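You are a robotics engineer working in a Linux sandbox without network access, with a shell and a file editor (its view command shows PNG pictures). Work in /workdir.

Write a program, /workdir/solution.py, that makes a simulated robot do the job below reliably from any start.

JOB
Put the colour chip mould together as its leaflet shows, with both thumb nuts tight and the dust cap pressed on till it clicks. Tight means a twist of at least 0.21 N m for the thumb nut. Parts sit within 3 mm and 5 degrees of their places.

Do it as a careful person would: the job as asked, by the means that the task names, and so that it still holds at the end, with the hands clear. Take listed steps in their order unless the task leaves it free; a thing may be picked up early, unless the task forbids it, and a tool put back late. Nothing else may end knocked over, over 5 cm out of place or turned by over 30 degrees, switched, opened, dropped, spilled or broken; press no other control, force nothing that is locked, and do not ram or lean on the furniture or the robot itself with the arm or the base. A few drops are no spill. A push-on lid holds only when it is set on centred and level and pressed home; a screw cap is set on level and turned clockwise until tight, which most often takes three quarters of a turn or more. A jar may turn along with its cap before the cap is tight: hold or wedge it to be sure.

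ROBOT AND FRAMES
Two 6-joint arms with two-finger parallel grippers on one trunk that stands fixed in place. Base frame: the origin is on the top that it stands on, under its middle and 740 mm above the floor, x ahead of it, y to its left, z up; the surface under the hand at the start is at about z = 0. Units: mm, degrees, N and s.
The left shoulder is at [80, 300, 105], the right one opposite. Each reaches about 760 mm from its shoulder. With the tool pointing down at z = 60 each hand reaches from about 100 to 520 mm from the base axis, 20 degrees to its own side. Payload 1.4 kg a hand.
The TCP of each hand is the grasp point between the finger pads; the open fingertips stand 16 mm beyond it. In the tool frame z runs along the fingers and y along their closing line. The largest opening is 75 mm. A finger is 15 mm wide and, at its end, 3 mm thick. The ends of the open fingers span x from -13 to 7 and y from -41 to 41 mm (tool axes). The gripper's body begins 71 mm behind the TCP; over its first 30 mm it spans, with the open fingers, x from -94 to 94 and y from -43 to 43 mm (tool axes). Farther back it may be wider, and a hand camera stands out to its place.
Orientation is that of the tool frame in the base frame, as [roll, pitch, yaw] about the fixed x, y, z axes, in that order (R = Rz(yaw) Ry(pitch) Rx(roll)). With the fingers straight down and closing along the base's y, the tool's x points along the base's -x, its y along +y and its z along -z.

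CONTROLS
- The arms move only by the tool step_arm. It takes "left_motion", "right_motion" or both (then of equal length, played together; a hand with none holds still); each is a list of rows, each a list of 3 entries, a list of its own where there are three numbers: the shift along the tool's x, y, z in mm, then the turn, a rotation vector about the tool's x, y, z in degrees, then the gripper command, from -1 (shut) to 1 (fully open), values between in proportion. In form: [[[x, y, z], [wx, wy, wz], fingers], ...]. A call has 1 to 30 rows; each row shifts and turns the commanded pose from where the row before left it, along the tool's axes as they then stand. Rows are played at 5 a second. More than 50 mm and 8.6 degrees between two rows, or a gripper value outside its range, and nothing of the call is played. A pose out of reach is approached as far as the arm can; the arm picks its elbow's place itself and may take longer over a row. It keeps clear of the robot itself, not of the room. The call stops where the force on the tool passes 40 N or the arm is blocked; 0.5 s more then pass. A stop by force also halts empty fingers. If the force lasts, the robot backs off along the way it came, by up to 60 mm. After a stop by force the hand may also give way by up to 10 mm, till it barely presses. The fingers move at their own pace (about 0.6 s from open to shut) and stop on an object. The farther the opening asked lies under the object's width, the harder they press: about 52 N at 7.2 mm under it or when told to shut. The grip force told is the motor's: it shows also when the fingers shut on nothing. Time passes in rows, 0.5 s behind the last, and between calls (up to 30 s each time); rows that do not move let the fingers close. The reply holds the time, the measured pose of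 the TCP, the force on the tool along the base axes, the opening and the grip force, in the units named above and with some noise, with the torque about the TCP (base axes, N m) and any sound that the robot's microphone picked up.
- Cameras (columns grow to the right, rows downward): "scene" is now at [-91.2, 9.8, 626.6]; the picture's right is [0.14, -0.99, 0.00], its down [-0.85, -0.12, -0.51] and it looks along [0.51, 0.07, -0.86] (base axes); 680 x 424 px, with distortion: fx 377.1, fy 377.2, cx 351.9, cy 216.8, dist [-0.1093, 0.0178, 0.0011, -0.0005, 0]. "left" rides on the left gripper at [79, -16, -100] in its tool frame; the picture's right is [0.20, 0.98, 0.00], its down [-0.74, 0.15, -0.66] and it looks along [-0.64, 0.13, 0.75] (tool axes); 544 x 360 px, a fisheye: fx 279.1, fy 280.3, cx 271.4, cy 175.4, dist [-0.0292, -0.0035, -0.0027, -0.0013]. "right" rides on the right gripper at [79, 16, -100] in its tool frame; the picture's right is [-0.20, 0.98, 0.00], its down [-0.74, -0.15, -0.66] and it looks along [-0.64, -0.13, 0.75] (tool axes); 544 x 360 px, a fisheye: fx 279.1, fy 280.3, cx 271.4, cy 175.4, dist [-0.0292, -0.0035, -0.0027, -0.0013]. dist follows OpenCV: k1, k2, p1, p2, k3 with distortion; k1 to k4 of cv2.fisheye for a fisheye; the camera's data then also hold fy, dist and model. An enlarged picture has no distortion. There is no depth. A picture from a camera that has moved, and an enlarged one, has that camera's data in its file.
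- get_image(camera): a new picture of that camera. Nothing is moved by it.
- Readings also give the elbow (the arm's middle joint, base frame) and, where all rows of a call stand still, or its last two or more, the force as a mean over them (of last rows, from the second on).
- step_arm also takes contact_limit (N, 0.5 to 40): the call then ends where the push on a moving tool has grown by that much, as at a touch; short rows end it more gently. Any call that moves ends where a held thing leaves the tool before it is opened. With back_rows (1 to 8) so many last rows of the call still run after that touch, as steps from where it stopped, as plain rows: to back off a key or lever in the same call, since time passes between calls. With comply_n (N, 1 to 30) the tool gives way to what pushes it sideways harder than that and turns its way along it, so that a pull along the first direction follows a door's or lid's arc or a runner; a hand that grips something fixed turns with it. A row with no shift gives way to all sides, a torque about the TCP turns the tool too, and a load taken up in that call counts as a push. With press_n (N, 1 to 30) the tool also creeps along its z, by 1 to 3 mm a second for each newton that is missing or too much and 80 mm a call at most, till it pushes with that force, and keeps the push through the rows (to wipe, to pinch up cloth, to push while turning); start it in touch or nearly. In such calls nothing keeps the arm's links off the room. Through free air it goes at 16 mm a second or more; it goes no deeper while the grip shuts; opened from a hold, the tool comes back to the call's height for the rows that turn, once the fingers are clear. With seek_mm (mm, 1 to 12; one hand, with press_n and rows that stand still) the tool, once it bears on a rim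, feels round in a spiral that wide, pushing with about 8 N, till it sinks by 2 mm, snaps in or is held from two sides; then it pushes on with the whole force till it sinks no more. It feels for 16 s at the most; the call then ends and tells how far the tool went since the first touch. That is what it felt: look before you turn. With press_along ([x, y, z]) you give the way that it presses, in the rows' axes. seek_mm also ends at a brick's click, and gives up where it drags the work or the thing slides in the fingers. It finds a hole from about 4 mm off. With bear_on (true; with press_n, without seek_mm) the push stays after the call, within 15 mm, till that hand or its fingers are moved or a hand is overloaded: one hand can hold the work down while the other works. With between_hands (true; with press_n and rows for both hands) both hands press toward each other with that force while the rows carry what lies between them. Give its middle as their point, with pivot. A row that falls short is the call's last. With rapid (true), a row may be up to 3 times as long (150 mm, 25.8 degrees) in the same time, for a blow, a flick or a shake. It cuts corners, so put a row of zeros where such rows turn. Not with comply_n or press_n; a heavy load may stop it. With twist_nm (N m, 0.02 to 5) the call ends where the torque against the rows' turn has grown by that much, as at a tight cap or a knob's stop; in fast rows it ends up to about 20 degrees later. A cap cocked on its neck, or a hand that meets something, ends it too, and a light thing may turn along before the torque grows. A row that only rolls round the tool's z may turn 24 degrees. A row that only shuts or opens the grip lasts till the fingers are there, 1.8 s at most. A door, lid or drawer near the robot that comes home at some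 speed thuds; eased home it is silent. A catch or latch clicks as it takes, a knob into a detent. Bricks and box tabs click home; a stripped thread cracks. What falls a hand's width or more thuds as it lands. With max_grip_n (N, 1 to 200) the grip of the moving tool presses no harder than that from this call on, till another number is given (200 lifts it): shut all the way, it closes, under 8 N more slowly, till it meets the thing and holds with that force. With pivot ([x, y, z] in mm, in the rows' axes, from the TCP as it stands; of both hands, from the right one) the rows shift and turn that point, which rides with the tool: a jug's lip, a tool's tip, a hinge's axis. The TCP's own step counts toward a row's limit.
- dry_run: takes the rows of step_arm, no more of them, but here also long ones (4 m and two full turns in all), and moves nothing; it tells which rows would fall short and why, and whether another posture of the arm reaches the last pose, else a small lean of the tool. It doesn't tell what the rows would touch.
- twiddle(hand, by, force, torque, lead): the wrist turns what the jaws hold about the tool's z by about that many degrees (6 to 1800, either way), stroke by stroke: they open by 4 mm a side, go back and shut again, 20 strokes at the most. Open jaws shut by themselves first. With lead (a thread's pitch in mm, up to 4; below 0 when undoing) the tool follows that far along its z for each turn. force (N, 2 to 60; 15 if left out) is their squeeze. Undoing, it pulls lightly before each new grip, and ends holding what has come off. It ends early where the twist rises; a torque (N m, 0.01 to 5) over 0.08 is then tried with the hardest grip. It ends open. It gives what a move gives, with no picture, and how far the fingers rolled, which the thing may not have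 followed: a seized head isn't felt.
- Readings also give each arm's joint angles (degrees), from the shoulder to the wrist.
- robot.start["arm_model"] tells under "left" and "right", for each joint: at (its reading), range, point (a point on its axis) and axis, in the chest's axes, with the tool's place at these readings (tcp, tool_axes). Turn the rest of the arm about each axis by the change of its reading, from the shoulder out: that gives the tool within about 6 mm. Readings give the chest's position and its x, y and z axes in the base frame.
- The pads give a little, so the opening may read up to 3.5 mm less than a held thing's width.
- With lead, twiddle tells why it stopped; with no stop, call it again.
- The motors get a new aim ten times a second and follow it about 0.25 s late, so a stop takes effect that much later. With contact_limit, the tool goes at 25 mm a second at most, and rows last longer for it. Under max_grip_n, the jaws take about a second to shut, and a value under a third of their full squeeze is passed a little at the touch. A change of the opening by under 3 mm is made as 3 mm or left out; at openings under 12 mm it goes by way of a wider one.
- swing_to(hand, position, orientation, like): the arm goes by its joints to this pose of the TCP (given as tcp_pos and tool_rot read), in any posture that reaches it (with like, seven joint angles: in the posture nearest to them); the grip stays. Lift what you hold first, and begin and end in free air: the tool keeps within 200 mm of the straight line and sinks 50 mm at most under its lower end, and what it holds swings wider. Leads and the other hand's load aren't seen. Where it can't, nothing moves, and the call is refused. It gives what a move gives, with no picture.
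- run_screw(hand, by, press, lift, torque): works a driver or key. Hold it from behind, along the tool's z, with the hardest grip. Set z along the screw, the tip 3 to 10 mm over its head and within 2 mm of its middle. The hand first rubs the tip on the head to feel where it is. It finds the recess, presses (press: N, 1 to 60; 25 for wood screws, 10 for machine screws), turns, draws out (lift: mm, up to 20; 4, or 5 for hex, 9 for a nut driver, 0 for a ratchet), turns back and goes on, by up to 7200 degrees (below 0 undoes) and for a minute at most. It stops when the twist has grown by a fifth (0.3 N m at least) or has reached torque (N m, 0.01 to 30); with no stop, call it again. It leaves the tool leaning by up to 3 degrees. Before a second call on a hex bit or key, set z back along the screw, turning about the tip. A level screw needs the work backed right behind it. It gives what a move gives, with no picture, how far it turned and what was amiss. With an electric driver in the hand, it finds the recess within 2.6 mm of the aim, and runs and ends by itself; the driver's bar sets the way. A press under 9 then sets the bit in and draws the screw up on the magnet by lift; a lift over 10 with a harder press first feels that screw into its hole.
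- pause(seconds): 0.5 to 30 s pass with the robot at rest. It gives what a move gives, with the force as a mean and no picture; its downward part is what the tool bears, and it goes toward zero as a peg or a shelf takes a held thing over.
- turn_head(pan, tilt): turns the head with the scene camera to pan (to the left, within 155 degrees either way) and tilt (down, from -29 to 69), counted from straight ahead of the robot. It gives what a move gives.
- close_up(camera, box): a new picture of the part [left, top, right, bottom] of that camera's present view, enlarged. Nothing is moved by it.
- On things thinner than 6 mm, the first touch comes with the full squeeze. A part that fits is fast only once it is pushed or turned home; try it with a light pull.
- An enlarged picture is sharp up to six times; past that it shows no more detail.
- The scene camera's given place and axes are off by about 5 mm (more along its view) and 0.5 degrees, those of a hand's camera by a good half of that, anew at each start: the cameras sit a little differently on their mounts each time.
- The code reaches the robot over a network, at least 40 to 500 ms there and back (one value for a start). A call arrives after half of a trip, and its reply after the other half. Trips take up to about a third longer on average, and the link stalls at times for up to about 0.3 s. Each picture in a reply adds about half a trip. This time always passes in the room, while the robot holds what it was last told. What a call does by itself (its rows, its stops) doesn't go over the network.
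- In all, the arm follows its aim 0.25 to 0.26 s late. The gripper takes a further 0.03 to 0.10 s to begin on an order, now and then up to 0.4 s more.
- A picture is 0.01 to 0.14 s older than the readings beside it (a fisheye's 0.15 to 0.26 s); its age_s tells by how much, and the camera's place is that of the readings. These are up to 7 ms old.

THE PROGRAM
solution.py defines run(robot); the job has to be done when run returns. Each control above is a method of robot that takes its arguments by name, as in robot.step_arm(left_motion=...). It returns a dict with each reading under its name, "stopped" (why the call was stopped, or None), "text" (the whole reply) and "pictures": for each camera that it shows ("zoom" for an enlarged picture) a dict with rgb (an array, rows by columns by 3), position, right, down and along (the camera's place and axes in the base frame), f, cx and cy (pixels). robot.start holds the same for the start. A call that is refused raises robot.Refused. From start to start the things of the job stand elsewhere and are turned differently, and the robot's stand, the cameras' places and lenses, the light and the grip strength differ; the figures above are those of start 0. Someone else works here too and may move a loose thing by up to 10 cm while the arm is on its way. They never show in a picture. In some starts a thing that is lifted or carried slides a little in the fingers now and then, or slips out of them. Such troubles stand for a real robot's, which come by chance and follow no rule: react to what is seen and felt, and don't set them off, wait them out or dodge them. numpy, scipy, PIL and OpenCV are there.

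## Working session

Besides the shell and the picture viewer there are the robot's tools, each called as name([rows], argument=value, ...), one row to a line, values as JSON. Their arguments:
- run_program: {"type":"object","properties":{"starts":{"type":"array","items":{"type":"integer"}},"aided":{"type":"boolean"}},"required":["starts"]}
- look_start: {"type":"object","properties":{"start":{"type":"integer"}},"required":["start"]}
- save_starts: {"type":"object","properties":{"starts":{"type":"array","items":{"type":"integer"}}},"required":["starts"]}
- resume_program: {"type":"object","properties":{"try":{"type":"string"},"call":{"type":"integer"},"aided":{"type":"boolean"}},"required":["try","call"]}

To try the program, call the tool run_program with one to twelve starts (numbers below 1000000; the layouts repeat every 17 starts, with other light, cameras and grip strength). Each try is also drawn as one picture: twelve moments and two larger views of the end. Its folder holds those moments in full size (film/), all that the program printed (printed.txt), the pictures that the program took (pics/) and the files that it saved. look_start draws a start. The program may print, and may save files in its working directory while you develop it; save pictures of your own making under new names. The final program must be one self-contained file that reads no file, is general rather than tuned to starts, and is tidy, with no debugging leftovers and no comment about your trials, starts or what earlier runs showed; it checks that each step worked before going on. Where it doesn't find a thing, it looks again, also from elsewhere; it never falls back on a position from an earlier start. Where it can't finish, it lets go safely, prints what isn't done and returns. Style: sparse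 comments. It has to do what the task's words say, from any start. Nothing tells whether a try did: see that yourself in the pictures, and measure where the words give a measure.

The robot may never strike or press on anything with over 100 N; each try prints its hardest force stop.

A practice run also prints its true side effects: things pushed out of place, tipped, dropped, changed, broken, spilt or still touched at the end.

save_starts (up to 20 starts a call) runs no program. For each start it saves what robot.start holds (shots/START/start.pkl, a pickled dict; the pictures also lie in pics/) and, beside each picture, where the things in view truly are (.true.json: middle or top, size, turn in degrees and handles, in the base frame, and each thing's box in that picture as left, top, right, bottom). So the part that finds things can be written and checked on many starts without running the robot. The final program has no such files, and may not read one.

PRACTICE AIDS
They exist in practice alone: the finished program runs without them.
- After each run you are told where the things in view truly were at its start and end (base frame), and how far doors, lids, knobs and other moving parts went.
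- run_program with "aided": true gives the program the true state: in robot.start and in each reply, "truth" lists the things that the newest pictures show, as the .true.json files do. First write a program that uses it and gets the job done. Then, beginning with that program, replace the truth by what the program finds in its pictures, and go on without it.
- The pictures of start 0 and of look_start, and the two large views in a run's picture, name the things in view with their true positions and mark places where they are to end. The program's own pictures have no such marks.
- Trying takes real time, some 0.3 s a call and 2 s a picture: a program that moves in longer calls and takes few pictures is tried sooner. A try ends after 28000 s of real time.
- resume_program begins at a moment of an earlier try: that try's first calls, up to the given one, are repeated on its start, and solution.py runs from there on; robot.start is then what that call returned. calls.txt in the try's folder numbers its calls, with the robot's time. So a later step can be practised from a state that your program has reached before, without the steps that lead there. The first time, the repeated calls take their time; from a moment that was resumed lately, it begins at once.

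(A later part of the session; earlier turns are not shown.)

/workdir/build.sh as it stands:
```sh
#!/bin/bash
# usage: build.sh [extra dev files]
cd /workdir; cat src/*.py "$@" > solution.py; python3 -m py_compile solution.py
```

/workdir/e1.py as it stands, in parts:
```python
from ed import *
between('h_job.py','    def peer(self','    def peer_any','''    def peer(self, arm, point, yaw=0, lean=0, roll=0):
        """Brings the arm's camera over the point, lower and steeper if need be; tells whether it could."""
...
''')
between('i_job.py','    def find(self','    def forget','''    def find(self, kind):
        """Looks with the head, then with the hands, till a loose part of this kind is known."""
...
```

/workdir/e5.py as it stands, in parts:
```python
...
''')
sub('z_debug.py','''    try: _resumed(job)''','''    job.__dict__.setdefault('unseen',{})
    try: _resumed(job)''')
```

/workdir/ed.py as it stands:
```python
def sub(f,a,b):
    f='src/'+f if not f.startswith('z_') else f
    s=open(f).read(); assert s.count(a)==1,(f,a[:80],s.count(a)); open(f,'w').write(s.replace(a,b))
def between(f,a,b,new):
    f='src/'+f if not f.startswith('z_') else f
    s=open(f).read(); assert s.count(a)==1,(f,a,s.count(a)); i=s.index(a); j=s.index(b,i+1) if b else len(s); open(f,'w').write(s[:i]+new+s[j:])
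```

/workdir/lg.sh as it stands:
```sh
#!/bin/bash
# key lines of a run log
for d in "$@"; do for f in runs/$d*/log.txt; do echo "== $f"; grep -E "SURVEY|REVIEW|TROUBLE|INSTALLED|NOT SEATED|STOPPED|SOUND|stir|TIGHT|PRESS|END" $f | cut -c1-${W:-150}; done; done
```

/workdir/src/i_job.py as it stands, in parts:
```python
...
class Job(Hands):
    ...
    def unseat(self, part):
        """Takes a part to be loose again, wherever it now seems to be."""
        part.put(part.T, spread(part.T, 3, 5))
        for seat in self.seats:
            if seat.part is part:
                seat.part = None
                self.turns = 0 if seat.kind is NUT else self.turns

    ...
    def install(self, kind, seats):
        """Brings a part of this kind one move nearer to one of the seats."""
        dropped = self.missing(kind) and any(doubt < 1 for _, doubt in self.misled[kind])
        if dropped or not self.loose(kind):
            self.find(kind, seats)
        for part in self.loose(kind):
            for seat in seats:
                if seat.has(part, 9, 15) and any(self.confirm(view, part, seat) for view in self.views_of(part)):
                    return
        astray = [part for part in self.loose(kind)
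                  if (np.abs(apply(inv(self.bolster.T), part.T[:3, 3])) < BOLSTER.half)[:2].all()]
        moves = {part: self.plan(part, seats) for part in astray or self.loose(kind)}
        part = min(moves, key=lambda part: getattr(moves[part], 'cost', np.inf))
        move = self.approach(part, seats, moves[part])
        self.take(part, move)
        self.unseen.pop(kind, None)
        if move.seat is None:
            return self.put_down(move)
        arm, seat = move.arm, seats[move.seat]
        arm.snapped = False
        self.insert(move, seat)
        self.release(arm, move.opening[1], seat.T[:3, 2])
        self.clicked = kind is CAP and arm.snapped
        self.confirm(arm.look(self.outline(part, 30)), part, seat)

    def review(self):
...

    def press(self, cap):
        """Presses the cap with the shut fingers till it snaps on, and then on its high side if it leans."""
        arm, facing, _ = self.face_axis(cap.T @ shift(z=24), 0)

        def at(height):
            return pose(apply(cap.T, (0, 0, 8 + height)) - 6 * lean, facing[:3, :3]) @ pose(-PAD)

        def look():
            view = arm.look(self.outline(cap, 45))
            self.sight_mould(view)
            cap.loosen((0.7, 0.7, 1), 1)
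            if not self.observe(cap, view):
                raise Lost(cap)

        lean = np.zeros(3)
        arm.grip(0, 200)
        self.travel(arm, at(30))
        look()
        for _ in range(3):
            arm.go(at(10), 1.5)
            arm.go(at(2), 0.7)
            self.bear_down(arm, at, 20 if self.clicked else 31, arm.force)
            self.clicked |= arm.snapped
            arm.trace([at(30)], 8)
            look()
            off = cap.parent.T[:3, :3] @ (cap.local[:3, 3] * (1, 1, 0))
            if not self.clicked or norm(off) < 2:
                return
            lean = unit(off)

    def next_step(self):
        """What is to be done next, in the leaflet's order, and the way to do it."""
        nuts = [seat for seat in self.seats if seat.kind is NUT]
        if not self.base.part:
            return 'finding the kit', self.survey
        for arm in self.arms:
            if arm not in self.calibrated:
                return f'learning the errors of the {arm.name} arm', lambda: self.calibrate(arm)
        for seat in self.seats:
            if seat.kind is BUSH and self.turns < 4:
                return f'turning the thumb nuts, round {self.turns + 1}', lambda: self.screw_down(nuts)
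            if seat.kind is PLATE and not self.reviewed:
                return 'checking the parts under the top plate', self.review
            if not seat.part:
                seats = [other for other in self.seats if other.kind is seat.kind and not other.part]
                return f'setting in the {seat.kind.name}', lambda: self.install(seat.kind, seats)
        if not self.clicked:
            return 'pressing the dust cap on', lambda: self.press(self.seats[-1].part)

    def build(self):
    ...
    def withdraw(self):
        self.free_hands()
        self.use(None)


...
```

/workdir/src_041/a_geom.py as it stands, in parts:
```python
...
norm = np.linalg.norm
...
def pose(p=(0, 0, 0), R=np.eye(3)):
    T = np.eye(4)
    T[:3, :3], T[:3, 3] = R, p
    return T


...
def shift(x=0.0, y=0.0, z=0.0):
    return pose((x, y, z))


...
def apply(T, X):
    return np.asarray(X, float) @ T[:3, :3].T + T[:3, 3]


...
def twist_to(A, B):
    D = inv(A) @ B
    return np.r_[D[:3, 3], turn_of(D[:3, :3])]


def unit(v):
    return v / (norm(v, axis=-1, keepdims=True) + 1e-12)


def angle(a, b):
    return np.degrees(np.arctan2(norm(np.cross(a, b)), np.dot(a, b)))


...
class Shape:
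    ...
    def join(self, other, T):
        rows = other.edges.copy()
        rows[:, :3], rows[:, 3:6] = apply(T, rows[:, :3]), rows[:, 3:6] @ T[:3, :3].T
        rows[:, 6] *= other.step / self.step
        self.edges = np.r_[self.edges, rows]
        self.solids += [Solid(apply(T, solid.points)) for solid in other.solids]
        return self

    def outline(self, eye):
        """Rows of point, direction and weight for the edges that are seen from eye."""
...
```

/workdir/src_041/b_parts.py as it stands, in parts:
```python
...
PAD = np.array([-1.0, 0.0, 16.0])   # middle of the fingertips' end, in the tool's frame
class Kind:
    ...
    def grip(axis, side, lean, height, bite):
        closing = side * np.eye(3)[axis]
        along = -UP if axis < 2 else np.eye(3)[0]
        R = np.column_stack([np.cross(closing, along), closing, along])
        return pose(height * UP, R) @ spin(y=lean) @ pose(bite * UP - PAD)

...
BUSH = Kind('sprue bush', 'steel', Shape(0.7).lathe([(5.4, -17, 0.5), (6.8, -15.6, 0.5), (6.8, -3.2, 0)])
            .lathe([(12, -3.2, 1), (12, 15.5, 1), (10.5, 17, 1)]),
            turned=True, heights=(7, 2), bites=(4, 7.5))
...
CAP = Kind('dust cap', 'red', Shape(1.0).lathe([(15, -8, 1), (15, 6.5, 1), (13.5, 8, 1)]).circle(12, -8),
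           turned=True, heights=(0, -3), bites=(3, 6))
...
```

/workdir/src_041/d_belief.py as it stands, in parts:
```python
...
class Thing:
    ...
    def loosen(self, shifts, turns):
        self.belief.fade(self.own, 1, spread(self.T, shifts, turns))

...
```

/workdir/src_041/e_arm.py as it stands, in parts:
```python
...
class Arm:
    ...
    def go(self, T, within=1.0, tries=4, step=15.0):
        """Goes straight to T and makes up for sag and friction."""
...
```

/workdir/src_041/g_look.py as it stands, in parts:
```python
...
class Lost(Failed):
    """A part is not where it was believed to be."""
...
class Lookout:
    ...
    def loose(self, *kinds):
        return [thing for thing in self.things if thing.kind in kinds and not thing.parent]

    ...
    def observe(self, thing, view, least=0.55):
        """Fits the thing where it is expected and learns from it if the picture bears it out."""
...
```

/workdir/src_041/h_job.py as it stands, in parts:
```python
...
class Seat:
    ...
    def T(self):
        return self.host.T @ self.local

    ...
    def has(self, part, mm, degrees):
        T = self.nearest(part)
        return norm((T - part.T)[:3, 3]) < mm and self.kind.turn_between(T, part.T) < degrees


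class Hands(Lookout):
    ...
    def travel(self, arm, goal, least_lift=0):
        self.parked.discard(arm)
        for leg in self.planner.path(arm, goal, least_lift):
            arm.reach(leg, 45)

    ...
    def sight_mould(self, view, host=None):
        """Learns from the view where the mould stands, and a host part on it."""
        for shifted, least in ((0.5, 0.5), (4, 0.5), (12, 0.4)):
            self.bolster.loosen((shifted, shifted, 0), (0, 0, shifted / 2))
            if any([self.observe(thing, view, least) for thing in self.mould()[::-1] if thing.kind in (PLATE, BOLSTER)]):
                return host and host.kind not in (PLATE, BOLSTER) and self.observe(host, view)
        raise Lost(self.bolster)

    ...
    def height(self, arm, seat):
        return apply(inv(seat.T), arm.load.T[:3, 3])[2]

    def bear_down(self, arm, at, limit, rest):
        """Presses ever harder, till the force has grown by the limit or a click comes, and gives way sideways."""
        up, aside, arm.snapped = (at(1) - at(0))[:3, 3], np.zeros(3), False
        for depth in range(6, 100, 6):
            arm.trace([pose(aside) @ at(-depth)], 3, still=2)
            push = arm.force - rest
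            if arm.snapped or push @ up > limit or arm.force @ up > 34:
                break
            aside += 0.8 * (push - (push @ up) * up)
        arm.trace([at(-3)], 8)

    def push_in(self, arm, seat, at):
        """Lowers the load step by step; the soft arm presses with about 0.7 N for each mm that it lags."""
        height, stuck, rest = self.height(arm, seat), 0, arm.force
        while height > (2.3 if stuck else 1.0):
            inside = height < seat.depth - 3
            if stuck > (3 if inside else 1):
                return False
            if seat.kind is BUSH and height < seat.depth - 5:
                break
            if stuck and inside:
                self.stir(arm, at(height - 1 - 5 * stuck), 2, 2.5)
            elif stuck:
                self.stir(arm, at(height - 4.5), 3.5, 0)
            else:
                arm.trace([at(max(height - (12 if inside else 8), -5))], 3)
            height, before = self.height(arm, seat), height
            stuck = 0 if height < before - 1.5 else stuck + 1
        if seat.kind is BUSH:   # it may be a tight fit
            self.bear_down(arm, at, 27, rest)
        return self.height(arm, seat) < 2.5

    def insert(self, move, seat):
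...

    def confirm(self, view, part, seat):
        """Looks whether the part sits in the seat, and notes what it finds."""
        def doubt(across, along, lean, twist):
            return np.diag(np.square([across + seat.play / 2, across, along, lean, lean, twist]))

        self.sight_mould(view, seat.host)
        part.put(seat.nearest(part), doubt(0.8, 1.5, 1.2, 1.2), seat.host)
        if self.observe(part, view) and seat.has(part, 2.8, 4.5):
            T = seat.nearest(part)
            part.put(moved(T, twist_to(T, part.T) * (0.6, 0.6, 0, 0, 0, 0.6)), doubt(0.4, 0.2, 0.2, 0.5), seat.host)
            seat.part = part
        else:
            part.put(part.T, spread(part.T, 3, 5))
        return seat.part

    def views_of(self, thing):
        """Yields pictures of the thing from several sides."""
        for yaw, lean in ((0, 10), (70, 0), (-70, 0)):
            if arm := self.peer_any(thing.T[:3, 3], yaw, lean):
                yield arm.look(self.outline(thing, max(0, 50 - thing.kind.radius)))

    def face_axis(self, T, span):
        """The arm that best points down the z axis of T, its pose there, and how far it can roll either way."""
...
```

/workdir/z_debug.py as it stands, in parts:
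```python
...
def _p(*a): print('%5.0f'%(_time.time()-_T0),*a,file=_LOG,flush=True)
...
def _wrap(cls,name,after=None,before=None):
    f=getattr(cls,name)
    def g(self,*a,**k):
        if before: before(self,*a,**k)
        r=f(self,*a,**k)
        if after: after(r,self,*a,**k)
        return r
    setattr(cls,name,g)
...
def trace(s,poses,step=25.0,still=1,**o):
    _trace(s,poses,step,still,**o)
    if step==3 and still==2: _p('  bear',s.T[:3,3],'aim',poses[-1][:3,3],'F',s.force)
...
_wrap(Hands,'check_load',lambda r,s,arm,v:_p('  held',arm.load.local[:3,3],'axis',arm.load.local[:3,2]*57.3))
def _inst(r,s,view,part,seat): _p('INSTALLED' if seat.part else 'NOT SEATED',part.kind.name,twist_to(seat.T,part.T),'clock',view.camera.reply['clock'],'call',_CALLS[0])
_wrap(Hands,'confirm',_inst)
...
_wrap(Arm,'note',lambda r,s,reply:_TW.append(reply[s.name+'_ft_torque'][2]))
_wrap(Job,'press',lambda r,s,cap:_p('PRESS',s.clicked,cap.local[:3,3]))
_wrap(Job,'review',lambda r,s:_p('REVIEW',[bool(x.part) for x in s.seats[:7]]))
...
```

```bash
cd /workdir; cat ed.py mkstate.py z_exp.py | head -60; python3 - <<'E'
from ed import *
sub('h_job.py','''            if stuck > (3 if inside else 1):
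                return False
''','''            if stuck > (3 if inside else 1):
                return inside and height < 4.5   # it may be the fingers that bear
''')
sub('h_job.py','''            self.bear_down(arm, at, 27, rest)
        return self.height(arm, seat) < 2.5
''','''            self.bear_down(arm, at, 27, rest)
        return self.height(arm, seat) < 6
''')
sub('h_job.py','''    def confirm(self, view, part, seat):
        """Looks whether the part sits in the seat, and notes what it finds."""''','''    def confirm(self, view, part, seat, mm=2.8, degrees=4.5):
        """Looks whether the part sits that well in the seat, and notes what it finds."""''')
sub('h_job.py','seat.has(part, 2.8, 4.5):','seat.has(part, mm, degrees):')
sub('i_job.py','''        for part in self.loose(kind):
            for seat in seats:
                if seat.has(part, 9, 15) and any(self.confirm(view, part, seat) for view in self.views_of(part)):
                    return
''','''        for part, seat in product(self.loose(kind), seats):
            if seat.has(part, 9, 15):
                if kind is BUSH:
                    self.press(part, seat)
                if any(self.confirm(view, part, seat) for view in self.views_of(part)):
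                    return
''')
sub('i_job.py','''        self.confirm(arm.look(self.outline(part, 30)), part, seat)
''','''        self.confirm(arm.look(self.outline(part, 30)), part, seat, 2, 3)
''')
between('i_job.py','    def press(self, cap):','    def next_step(self):','''    def press(self, part, seat):
        """Presses the bush or the cap home with the shut fingers, and on its high side while it leans."""
        top = part.kind.half[2]
        arm, facing, _ = self.face_axis(seat.T @ shift(z=top + 16), 0)

        def at(height):
            return pose(apply(part.T, (0, 0, top + height)) - 6 * lean, facing[:3, :3]) @ pose(-PAD)

        def look():
            """The way that the part leans, if it does."""
            view = arm.look(self.outline(part, 45))
            self.sight_mould(view)
            part.loosen((0.7, 0.7, 1), 2.5)
            if not self.observe(part, view):
                raise Lost(part)
            tilt = part.T[:3, 2] - seat.T[:3, 2]
            return unit(tilt) * (norm(tilt) > np.radians(3))

        lean = np.zeros(3)
        arm.grip(0, 200)
        self.travel(arm, at(30))
        lean = look() * (part.kind is BUSH)
        for _ in range(3):
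            arm.go(at(10), 1.5)
            arm.go(at(2), 0.7)
            self.bear_down(arm, at, 20 if lean.any() else 31, arm.force)
            self.clicked |= arm.snapped and part.kind is CAP
            arm.trace([at(30)], 8)
            lean = look()
            if not lean.any() or part.kind is CAP and not self.clicked:
                return

''')
sub('i_job.py','lambda: self.press(self.seats[-1].part)','lambda: self.press(seat.part, seat)')
sub('z_debug.py','def _inst(r,s,view,part,seat):','def _inst(r,s,view,part,seat,*a):')
sub('z_debug.py',"_wrap(Job,'press',lambda r,s,cap:_p('PRESS',s.clicked,cap.local[:3,3]))","_wrap(Job,'press',lambda r,s,cap,seat:_p('PRESS',cap.kind.name,s.clicked,twist_to(seat.T,cap.T)[:3],'tilt %.1f'%angle(cap.T[:3,2],seat.T[:3,2])))")
E
sed -n '/def press/,/def build/p' src/i_job.py
```

```text
def sub(f,a,b):
    f='src/'+f if not f.startswith('z_') else f
    s=open(f).read(); assert s.count(a)==1,(f,a[:80],s.count(a)); open(f,'w').write(s.replace(a,b))
def between(f,a,b,new):
    f='src/'+f if not f.startswith('z_') else f
    s=open(f).read(); assert s.count(a)==1,(f,a,s.count(a)); i=s.index(a); j=s.index(b,i+1) if b else len(s); open(f,'w').write(s[:i]+new+s[j:])
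import sys,glob,zlib,base64
f=glob.glob('runs/%s*/state_%s.pkl'%(sys.argv[1],sys.argv[2]))[-1]
open('z_state.py','w').write('\n_STATE=%r\n'%base64.b64encode(zlib.compress(open(f,'rb').read(),9)));print(f)
def _resumed(job):
    n=sum(bool(s.part) for s in job.seats);f=Job.next_step
    Job.next_step=lambda j:None if sum(bool(s.part) for s in job.seats)>=n+_MORE else f(j)
    job.build();job.withdraw()
_MORE=1
    def press(self, part, seat):
        """Presses the bush or the cap home with the shut fingers, and on its high side while it leans."""
        top = part.kind.half[2]
        arm, facing, _ = self.face_axis(seat.T @ shift(z=top + 16), 0)

        def at(height):
            return pose(apply(part.T, (0, 0, top + height)) - 6 * lean, facing[:3, :3]) @ pose(-PAD)

        def look():
            """The way that the part leans, if it does."""
            view = arm.look(self.outline(part, 45))
            self.sight_mould(view)
            part.loosen((0.7, 0.7, 1), 2.5)
            if not self.observe(part, view):
                raise Lost(part)
            tilt = part.T[:3, 2] - seat.T[:3, 2]
            return unit(tilt) * (norm(tilt) > np.radians(3))

        lean = np.zeros(3)
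        arm.grip(0, 200)
        self.travel(arm, at(30))
        lean = look() * (part.kind is BUSH)
        for _ in range(3):
            arm.go(at(10), 1.5)
            arm.go(at(2), 0.7)
            self.bear_down(arm, at, 20 if lean.any() else 31, arm.force)
            self.clicked |= arm.snapped and part.kind is CAP
            arm.trace([at(30)], 8)
            lean = look()
            if not lean.any() or part.kind is CAP and not self.clicked:
                return

    def next_step(self):
        """What is to be done next, in the leaflet's order, and the way to do it."""
        nuts = [seat for seat in self.seats if seat.kind is NUT]
        if not self.base.part:
            return 'finding the kit', self.survey
        for arm in self.arms:
            if arm not in self.calibrated:
                return f'learning the errors of the {arm.name} arm', lambda: self.calibrate(arm)
        for seat in self.seats:
            if seat.kind is BUSH and self.turns < 4:
                return f'turning the thumb nuts, round {self.turns + 1}', lambda: self.screw_down(nuts)
            if seat.kind is PLATE and not self.reviewed:
                return 'checking the parts under the top plate', self.review
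            if not seat.part:
                seats = [other for other in self.seats if other.kind is seat.kind and not other.part]
                return f'setting in the {seat.kind.name}', lambda: self.install(seat.kind, seats)
        if not self.clicked:
            return 'pressing the dust cap on', lambda: self.press(seat.part, seat)

    def build(self):
```

```bash
cd /workdir; python3 - <<'E'
from ed import *
sub('i_job.py','''            """The way that the part leans, if it does."""''','''            """The way that the part leans, if it does; a cap that is still loose is pressed in the middle."""''')
sub('i_job.py','''(norm(tilt) > np.radians(3))''','''(norm(tilt) > np.radians(3) and (part.kind is BUSH or self.clicked))''')
sub('i_job.py','''lean = look() * (part.kind is BUSH)''','''lean = look()''')
sub('i_job.py','''20 if lean.any() else 31''','''20 if self.clicked else 31''')
sub('i_job.py','''            if not lean.any() or part.kind is CAP and not self.clicked:
''','''            if not lean.any():
''')
sub('i_job.py','''                if kind is BUSH:
                    self.press(part, seat)''','''                if kind is BUSH or self.clicked:
                    self.press(part, seat)''')
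E
cat > z_exp.py <<'E'
def _resumed(job):
    seat=[s for s in job.seats if s.kind is BUSH][0]
    job.unseat(seat.part)
    job.build();job.withdraw()
E
python3 mkstate.py 041_start171 957; ./build.sh z_debug.py z_state.py z_exp.py
```

```text
runs/041_start171/state_957.pkl
```

resume_program(try="041_start171", call=957, aided=true)

```text
start 171: the program ran to its end; ended at 1716 s after 125 calls; force stops 0; side effects: none; picture: runs/042_start171/film.png
truly, at the start (base frame, mm): mould bolster middle [245.0, -35.0, 42.0], turned -90.0 degrees; cavity insert middle [107.0, 52.0, 13.0], turned 94.0 degrees; guide pin middle [413.0, 312.0, 7.0], turned 1.0 degrees; core pin middle [446.0, 185.0, 23.0], turned 66.0 degrees; cavity insert middle [322.0, 119.0, 21.0], turned 153.0 degrees; guide pin middle [456.0, 151.0, 29.0], turned 101.0 degrees; core pin middle [483.0, 234.0, 5.0], turned 90.0 degrees; runner block middle [189.0, 270.0, 21.0], turned -165.0 degrees; top plate middle [390.0, -55.0, 23.0], turned -90.0 degrees; sprue bush middle [444.0, 112.0, 25.0], turned -137.0 degrees; locating ring middle [171.0, -207.0, 14.0], turned 16.0 degrees; dust cap middle [166.0, -146.0, 16.0], turned 124.0 degrees; thumb nut middle [247.0, -267.0, 17.0], turned 45.0 degrees; thumb nut middle [338.0, -249.0, 17.0], turned -87.0 degrees; orange t-shirt middle [353.0, 414.0, 32.0], its own corners (two of the hem, then the upper outer ends) [[393.0, 367.0, 2.0], [353.0, 431.0, 1.0], [372.0, 525.0, 7.0], [422.0, 445.0, 13.0]], the middle of its top edge [374.0, 534.0, 4.0], 18% lying open; folded orange t-shirt middle [281.0, -478.0, 31.0], turned -89.0 degrees
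truly, at the end (base frame, mm): mould bolster middle [245.0, -35.0, 42.0], turned -90.0 degrees; guide pin middle [228.0, -93.0, 39.0], turned 45.0 degrees; core pin middle [234.0, 3.0, 43.0], turned 44.0 degrees; cavity insert middle [245.0, -63.0, 31.0], turned -90.0 degrees; guide pin middle [261.0, 23.0, 39.0], turned 14.0 degrees; core pin middle [256.0, -72.0, 42.0], turned 157.0 degrees; top plate middle [244.0, -36.0, 51.0], turned -90.0 degrees; sprue bush middle [245.0, -36.0, 61.0], turned -165.0 degrees; locating ring middle [245.0, -37.0, 63.0], turned -169.0 degrees; dust cap middle [245.0, -36.0, 78.0], turned 64.0 degrees; thumb nut middle [246.0, 45.0, 67.0], turned 161.0 degrees; thumb nut middle [245.0, -115.0, 67.0], turned -121.0 degrees; orange t-shirt middle [353.0, 414.0, 32.0], its own corners (two of the hem, then the upper outer ends) [[393.0, 367.0, 2.0], [353.0, 431.0, 1.0], [372.0, 525.0, 7.0], [422.0, 445.0, 13.0]], the middle of its top edge [374.0, 534.0, 4.0], 18% lying open; folded orange t-shirt middle [281.0, -478.0, 31.0], turned -89.0 degrees; folded orange t-shirt middle [279.0, -486.0, 10.0], turned -91.0 degrees; air compressor power switch middle [615.0, 616.0, 43.0], turned to -0.0 degrees (shut 0.0, open 50.0)
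truly, parts that move: air compressor power switch turns from 0 (shut) to 50 (open) degrees: -0 at the start, -0 to -0 on the way, -0 at the end
```

```bash
cd /workdir; grep -v "bolster score\|  go \|top plate score" runs/042_start171/log.txt | cut -c1-150 | sed -n '1,30p'; W=175 ./lg.sh 042
```

```text
 1553 STATE setting in the sprue bush 957
 1561   grip right 0 -> 0.0 36.1
 1567   o3 sprue bush score 0.79 seen 168 sur 2 d [ 1.5 -1.  -0.5] [ 5.4  2.2 -0. ] at [255.1 -39.9  60.5] TRUE [245 -37  63] t7 y-165.0
 1572   bear [251.6 -33.6  97.2] aim [251.6 -33.7  90.8] F [ 1.6 -0.3  4.9]
 1576   bear [251.5 -31.1  95.1] aim [251.8 -33.4  84.8] F [1.  0.2 8.1]
 1579   bear [251.3 -31.   95. ] aim [251.3 -32.4  78.9] F [ 0.6 -0.5 12.1]
 1583   bear [250.8 -30.7  94.6] aim [250.3 -31.7  73. ] F [ 0.8 -1.2 13.7]
 1586   bear [250.3 -30.7  94.4] aim [249.5 -31.3  67. ] F [ 1.7 -2.2 17.2]
 1589   bear [250.4 -30.8  94.4] aim [249.3 -31.5  61. ] F [ 0.7 -3.8 19.7]
 1593   bear [250.1 -31.1  94.1] aim [248.1 -32.8  54.9] F [ 0.7 -4.6 21.6]
 1596   bear [249.8 -31.2  92.8] aim [246.9 -34.6  48.7] F [ 0.6 -4.8 24.7]
 1599   bear [248.8 -32.5  89.7] aim [245.5 -36.2  42.6] F [-0.3 -6.3 26.1]
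 1602   bear [248.5 -33.   88.9] aim [243.3 -39.   36.4] F [ 0.3 -6.8 28.5]
 1605   bear [248.2 -33.3  88.6] aim [241.6 -42.   30.1] F [-1.2 -8.  32.2]
 1613   o6 sprue bush score 0.63 seen 136 sur 14 d [ 0.9  0.1 -4.3] [-7.3 -2.7  0.1] at [255.1 -38.6  59.4] TRUE [245 -35  62] t2 y-165.0
 1613 PRESS sprue bush False [1.1 0.  1.5] tilt 1.7
 1618   o9 sprue bush score 0.82 seen 137 sur 2 d [ 1.8  3.2 -2.6] [-1.2  0.5  0. ] at [255.  -35.5  58.4] TRUE [245 -35  62] t2 y-165.0
 1618 INSTALLED sprue bush [   0.2    0.1    0.    -0.     0.  -105. ] clock 1586.6 call 988
 1618 STATE setting in the locating ring 988
 1619 plan locating ring right cost 22.6 from [ 180.  -211.2   27.4] z [-1.2  0.3 -9.9] to [252.3 -38.3  77.3] z [ 1.2 -0.3 -9.9] seat 0 [56, 56]
 1622   grip right 69.0 -> 68.9 0.0
 1623   o10 kit board score 0.91 seen 137 sur 1 d [ 0.1  0.2 -0. ] [ 0.   0.1 -0.2] at [322.6 -34.9  -0. ] TRUE [315 -35  12] t0 y-90.0
 1623   o11 locating ring score 0.72 seen 391 sur 1 d [ 1.4  2.  -1.4] [ 0.2 -0.4  0. ] at [ 180.8 -209.1   12. ] TRUE [ 171 -207   14] t0 y15.0
 1624   o12 polish locating ring 0.73 [ 180.8 -209.1   12. ] axis [-0.1  0.  10. ] TRUE [ 171 -207   14] t0 y15.0
 1624   o13 locating ring score 0.72 seen 392 sur 1 d [ 0.5 -0.3 -1.4] [-0.1 -0.3  0. ] at [ 180.7 -209.1   12.1] TRUE [ 171 -207   14] t0 y15.0
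 1625 plan locating ring right cost 21.5 from [ 180.9 -209.    27.4] z [-1.3  0.2 -9.9] to [252.4 -38.3  77.4] z [ 1.2 -0.3 -9.9] seat 0 [56, 56]
 1626   grip right 56 -> 55.6 0.0
 1628   o14 locating ring score 0.72 seen 387 sur 2 d [ 0.3  0.7 -1. ] [-0.1 -0.3  0. ] at [ 180.4 -208.2   12.4] TRUE [ 171 -207   14] t0 y15.0
 1634   grip right 0 -> 42.7 51.6
 1637   o15 locating ring score 0.72 seen 359 sur 0 d [ 0.5 -0.3 -0.6] [-0.1 -0.   0. ] at [ 180.4 -209.5   54.6] TRUE [ 172 -207   55] t0 y15.0
== runs/042_start171/log.txt
 1613 PRESS sprue bush False [1.1 0.  1.5] tilt 1.7
 1618 INSTALLED sprue bush [   0.2    0.1    0.    -0.     0.  -105. ] clock 1586.6 call 988
 1677 INSTALLED locating ring [ 0.2  0.   0.  -0.  -0.  -0. ] clock 1636.5 call 1025
 1723 INSTALLED dust cap [ -0.    0.1  -0.1   0.    0.  -90. ] clock 1677.6 call 1060
 1747   SOUND heard: snap [-0.8, 0.4, 13.8]
 1754 PRESS dust cap True [ 0.8 -1.3 -1.2] tilt 0.7
 1754 END None cpu 14 clock 1543.9 calls 1075
```

```bash
cd /workdir; python3 - <<'E'
import glob,re
for f in sorted(glob.glob('runs/04[01]_*/log.txt')+glob.glob('runs/039_*/log.txt')):
    L=open(f).read().split('\n')
    for i,l in enumerate(L):
        if 'INSTALLED sprue' in l:
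            j=i-1;B=[];H=[]
            while j>0 and 'plan sprue' not in L[j]:
                m=re.search(r'bear \[(.*?)\] aim \[(.*?)\] F \[(.*?)\]',L[j])
                if m: B.append((float(m[1].split()[2]),float(m[3].split()[2])))
                m=re.search(r'height (\S+)',L[j])
                if m: H.append(float(m[1]))
                j-=1
            B=B[::-1]
            if not B: continue
            g=re.search(r'to \[(.*?)\]',L[j]); z0=float(g[1].split()[2])
            t=re.search(r'TRUE.*',L[i-1])
            print(f[5:17],'h%.1f'%H[1],' '.join('%.1f(%.0f)'%(z-z0,F) for z,F in B),'|',t and t[0][5:])
E
```

```text
039_start155 h6.3 6.6(9) 4.0(10) 1.9(14) 1.8(17) 1.8(22) 0.4(25) -3.1(28) | [246 116  61] t1 y-14.0
039_start159 h6.4 -1.2(7) -1.4(11) -1.7(17) -1.8(22) -3.1(27) | [ 244 -183   61] t0 y152.0
039_start160 h4.2 -0.6(2) -0.8(7) -1.1(13) -1.6(16) -1.9(20) -2.4(24) -3.2(26) -6.1(28) | [245 -86  61] t0 y-52.0
039_start162 h6.5 5.8(8) 3.7(10) 1.2(13) -1.5(17) -1.9(21) -2.4(24) -4.1(27) | [244 -85  62] t2 y164.0
039_start163 h8.0 7.6(5) 7.1(7) 6.8(10) 4.1(11) 3.8(13) 3.6(16) 0.8(18) 0.2(19) -1.6(22) -1.8(25) -3.1(27) | [244  31  61] t2 y-162.0
039_start165 h7.6 -1.0(4) -1.6(6) -1.8(9) -1.9(12) -2.1(14) -3.0(17) -3.1(20) -3.3(22) -3.4(25) -5.1(27) | [245  17  61] t0 y-46.0
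039_start167 h8.2 0.0(-1) -0.3(2) -0.7(6) -1.1(9) -1.3(10) -1.8(13) -2.3(16) -3.0(18) -3.5(21) -4.0(23) -6.5(29) | [246  17  61] t0 y116.0
040_start173 h8.2 0.4(4) 0.1(6) -0.1(7) -0.4(11) -0.8(12) -1.0(14) -1.5(18) -1.7(18) -2.2(20) -2.5(22) -2.9(23) -3.6(26) -7.0(27) | [137 130  58] t8 y-44.0
040_start174 h7.8 -0.7(4) -0.8(8) -1.0(9) -1.2(11) -1.8(15) -1.9(16) -2.0(19) -2.2(22) -2.3(24) -3.9(27) | [245  15  61] t0 y55.0
040_start177 h8.6 8.9(10) 7.6(14) 6.1(17) 2.9(17) -0.3(20) -0.6(24) -3.6(26) | [246 -83  61] t1 y-103.0
040_start180 h8.3 8.2(7) 7.2(10) 4.9(12) 4.2(13) 2.4(16) -0.6(17) -1.1(19) -1.4(22) -1.9(25) -3.8(27) -7.7(26) -9.1(30) | [244  29  62] t5 y-174.0
040_start182 h8.5 0.5(5) 0.0(10) -0.7(9) -1.1(11) -1.6(14) -2.2(16) -2.5(18) -2.7(21) -3.1(24) -3.1(26) -3.6(26) -5.4(27) | [245  17  61] t0 y-46.0
040_start184 h-0.2 -0.5(3) -1.0(6) -1.4(9) -1.6(13) -2.1(13) -2.6(17) -3.1(19) -3.5(22) -4.0(25) -4.9(28) | [244  17  61] t0 y114.0
040_start186 h8.4 6.7(9) 5.4(11) 2.9(13) -0.6(14) -1.0(19) -1.3(22) -2.9(26) | [243 -66  62] t2 y-84.0
041_start171 h6.9 7.4(7) 4.9(8) 4.6(11) 4.0(13) 2.3(15) 0.0(16) -0.1(18) -0.5(22) -0.9(23) -2.6(26) -5.9(27) -7.3(27) | [245 -37  63] t7 y-165.0
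041_start187 h4.8 -0.2(4) -0.4(8) -0.6(12) -0.9(15) -1.2(17) -1.4(21) -1.8(23) -2.2(26) | [244 -33  61] t0 y-52.0
041_start189 h8.4 -0.2(5) -0.5(9) -0.6(14) -0.7(18) -1.0(21) -1.4(26) | [245 116  61] t0 y-156.0
041_start192 h6.2 4.9(5) 4.5(9) 2.3(10) -0.2(12) -0.4(15) -0.7(16) -1.0(20) -1.4(22) -1.8(24) -2.7(27) | [245  16  62] t3 y-104.0
041_start193 h8.2 -1.2(5) -1.4(10) -1.6(14) -1.9(20) -2.2(25) -5.1(28) | [ 243 -184   61] t0 y155.0
041_start195 h-0.9 -0.5(4) -0.8(6) -0.7(9) -1.1(10) -1.3(13) -1.6(16) -2.1(19) -2.5(22) -2.6(24) -3.4(27) | [245  17  61] t0 y-46.0
041_start196 h6.6 4.8(9) 3.4(12) 3.0(16) 0.5(18) -1.3(20) -1.7(25) -3.6(29) | [246 -85  62] t1 y164.0
041_start198 h1.1 -0.4(4) -1.1(8) -1.4(9) -1.7(11) -2.1(15) -2.7(18) -3.2(21) -3.5(22) -3.9(24) -4.9(27) | [244  16  61] t0 y44.0
```

```bash
cd /workdir; python3 - <<'E'
from ed import *
sub('h_job.py','''    def bear_down(self, arm, at, limit, rest):
        """Presses ever harder, till the force has grown by the limit or a click comes, and gives way sideways."""''','''    def bear_down(self, arm, at, limit, rest, lowest=-np.inf):
        """Presses ever harder and gives way sideways, till a click, the limit of force or the lowest height."""''')
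sub('h_job.py','''            if arm.snapped or push @ up > limit or arm.force @ up > 34:''','''            if arm.snapped or push @ up > limit or arm.force @ up > 34 or (arm.T - at(lowest))[:3, 3] @ up < 0:''')
sub('h_job.py','lowest=-np.inf','lowest=-20')
sub('h_job.py','self.bear_down(arm, at, 27, rest)','self.bear_down(arm, at, 27, rest, -1.4)')
E
sed -n '/def bear_down/,/def insert/p' src/h_job.py; ./build.sh z_debug.py; cp -r src src_043
```

```text
    def bear_down(self, arm, at, limit, rest, lowest=-20):
        """Presses ever harder and gives way sideways, till a click, the limit of force or the lowest height."""
        up, aside, arm.snapped = (at(1) - at(0))[:3, 3], np.zeros(3), False
        for depth in range(6, 100, 6):
            arm.trace([pose(aside) @ at(-depth)], 3, still=2)
            push = arm.force - rest
            if arm.snapped or push @ up > limit or arm.force @ up > 34 or (arm.T - at(lowest))[:3, 3] @ up < 0:
                break
            aside += 0.8 * (push - (push @ up) * up)
        arm.trace([at(-3)], 8)

    def push_in(self, arm, seat, at):
        """Lowers the load step by step; the soft arm presses with about 0.7 N for each mm that it lags."""
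        height, stuck, rest = self.height(arm, seat), 0, arm.force
        while height > (2.3 if stuck else 1.0):
            inside = height < seat.depth - 3
            if stuck > (3 if inside else 1):
                return inside and height < 4.5   # it may be the fingers that bear
            if seat.kind is BUSH and height < seat.depth - 5:
                break
            if stuck and inside:
                self.stir(arm, at(height - 1 - 5 * stuck), 2, 2.5)
            elif stuck:
                self.stir(arm, at(height - 4.5), 3.5, 0)
            else:
                arm.trace([at(max(height - (12 if inside else 8), -5))], 3)
            height, before = self.height(arm, seat), height
            stuck = 0 if height < before - 1.5 else stuck + 1
        if seat.kind is BUSH:   # it may be a tight fit
            self.bear_down(arm, at, 27, rest, -1.4)
        return self.height(arm, seat) < 6

    def insert(self, move, seat):
```

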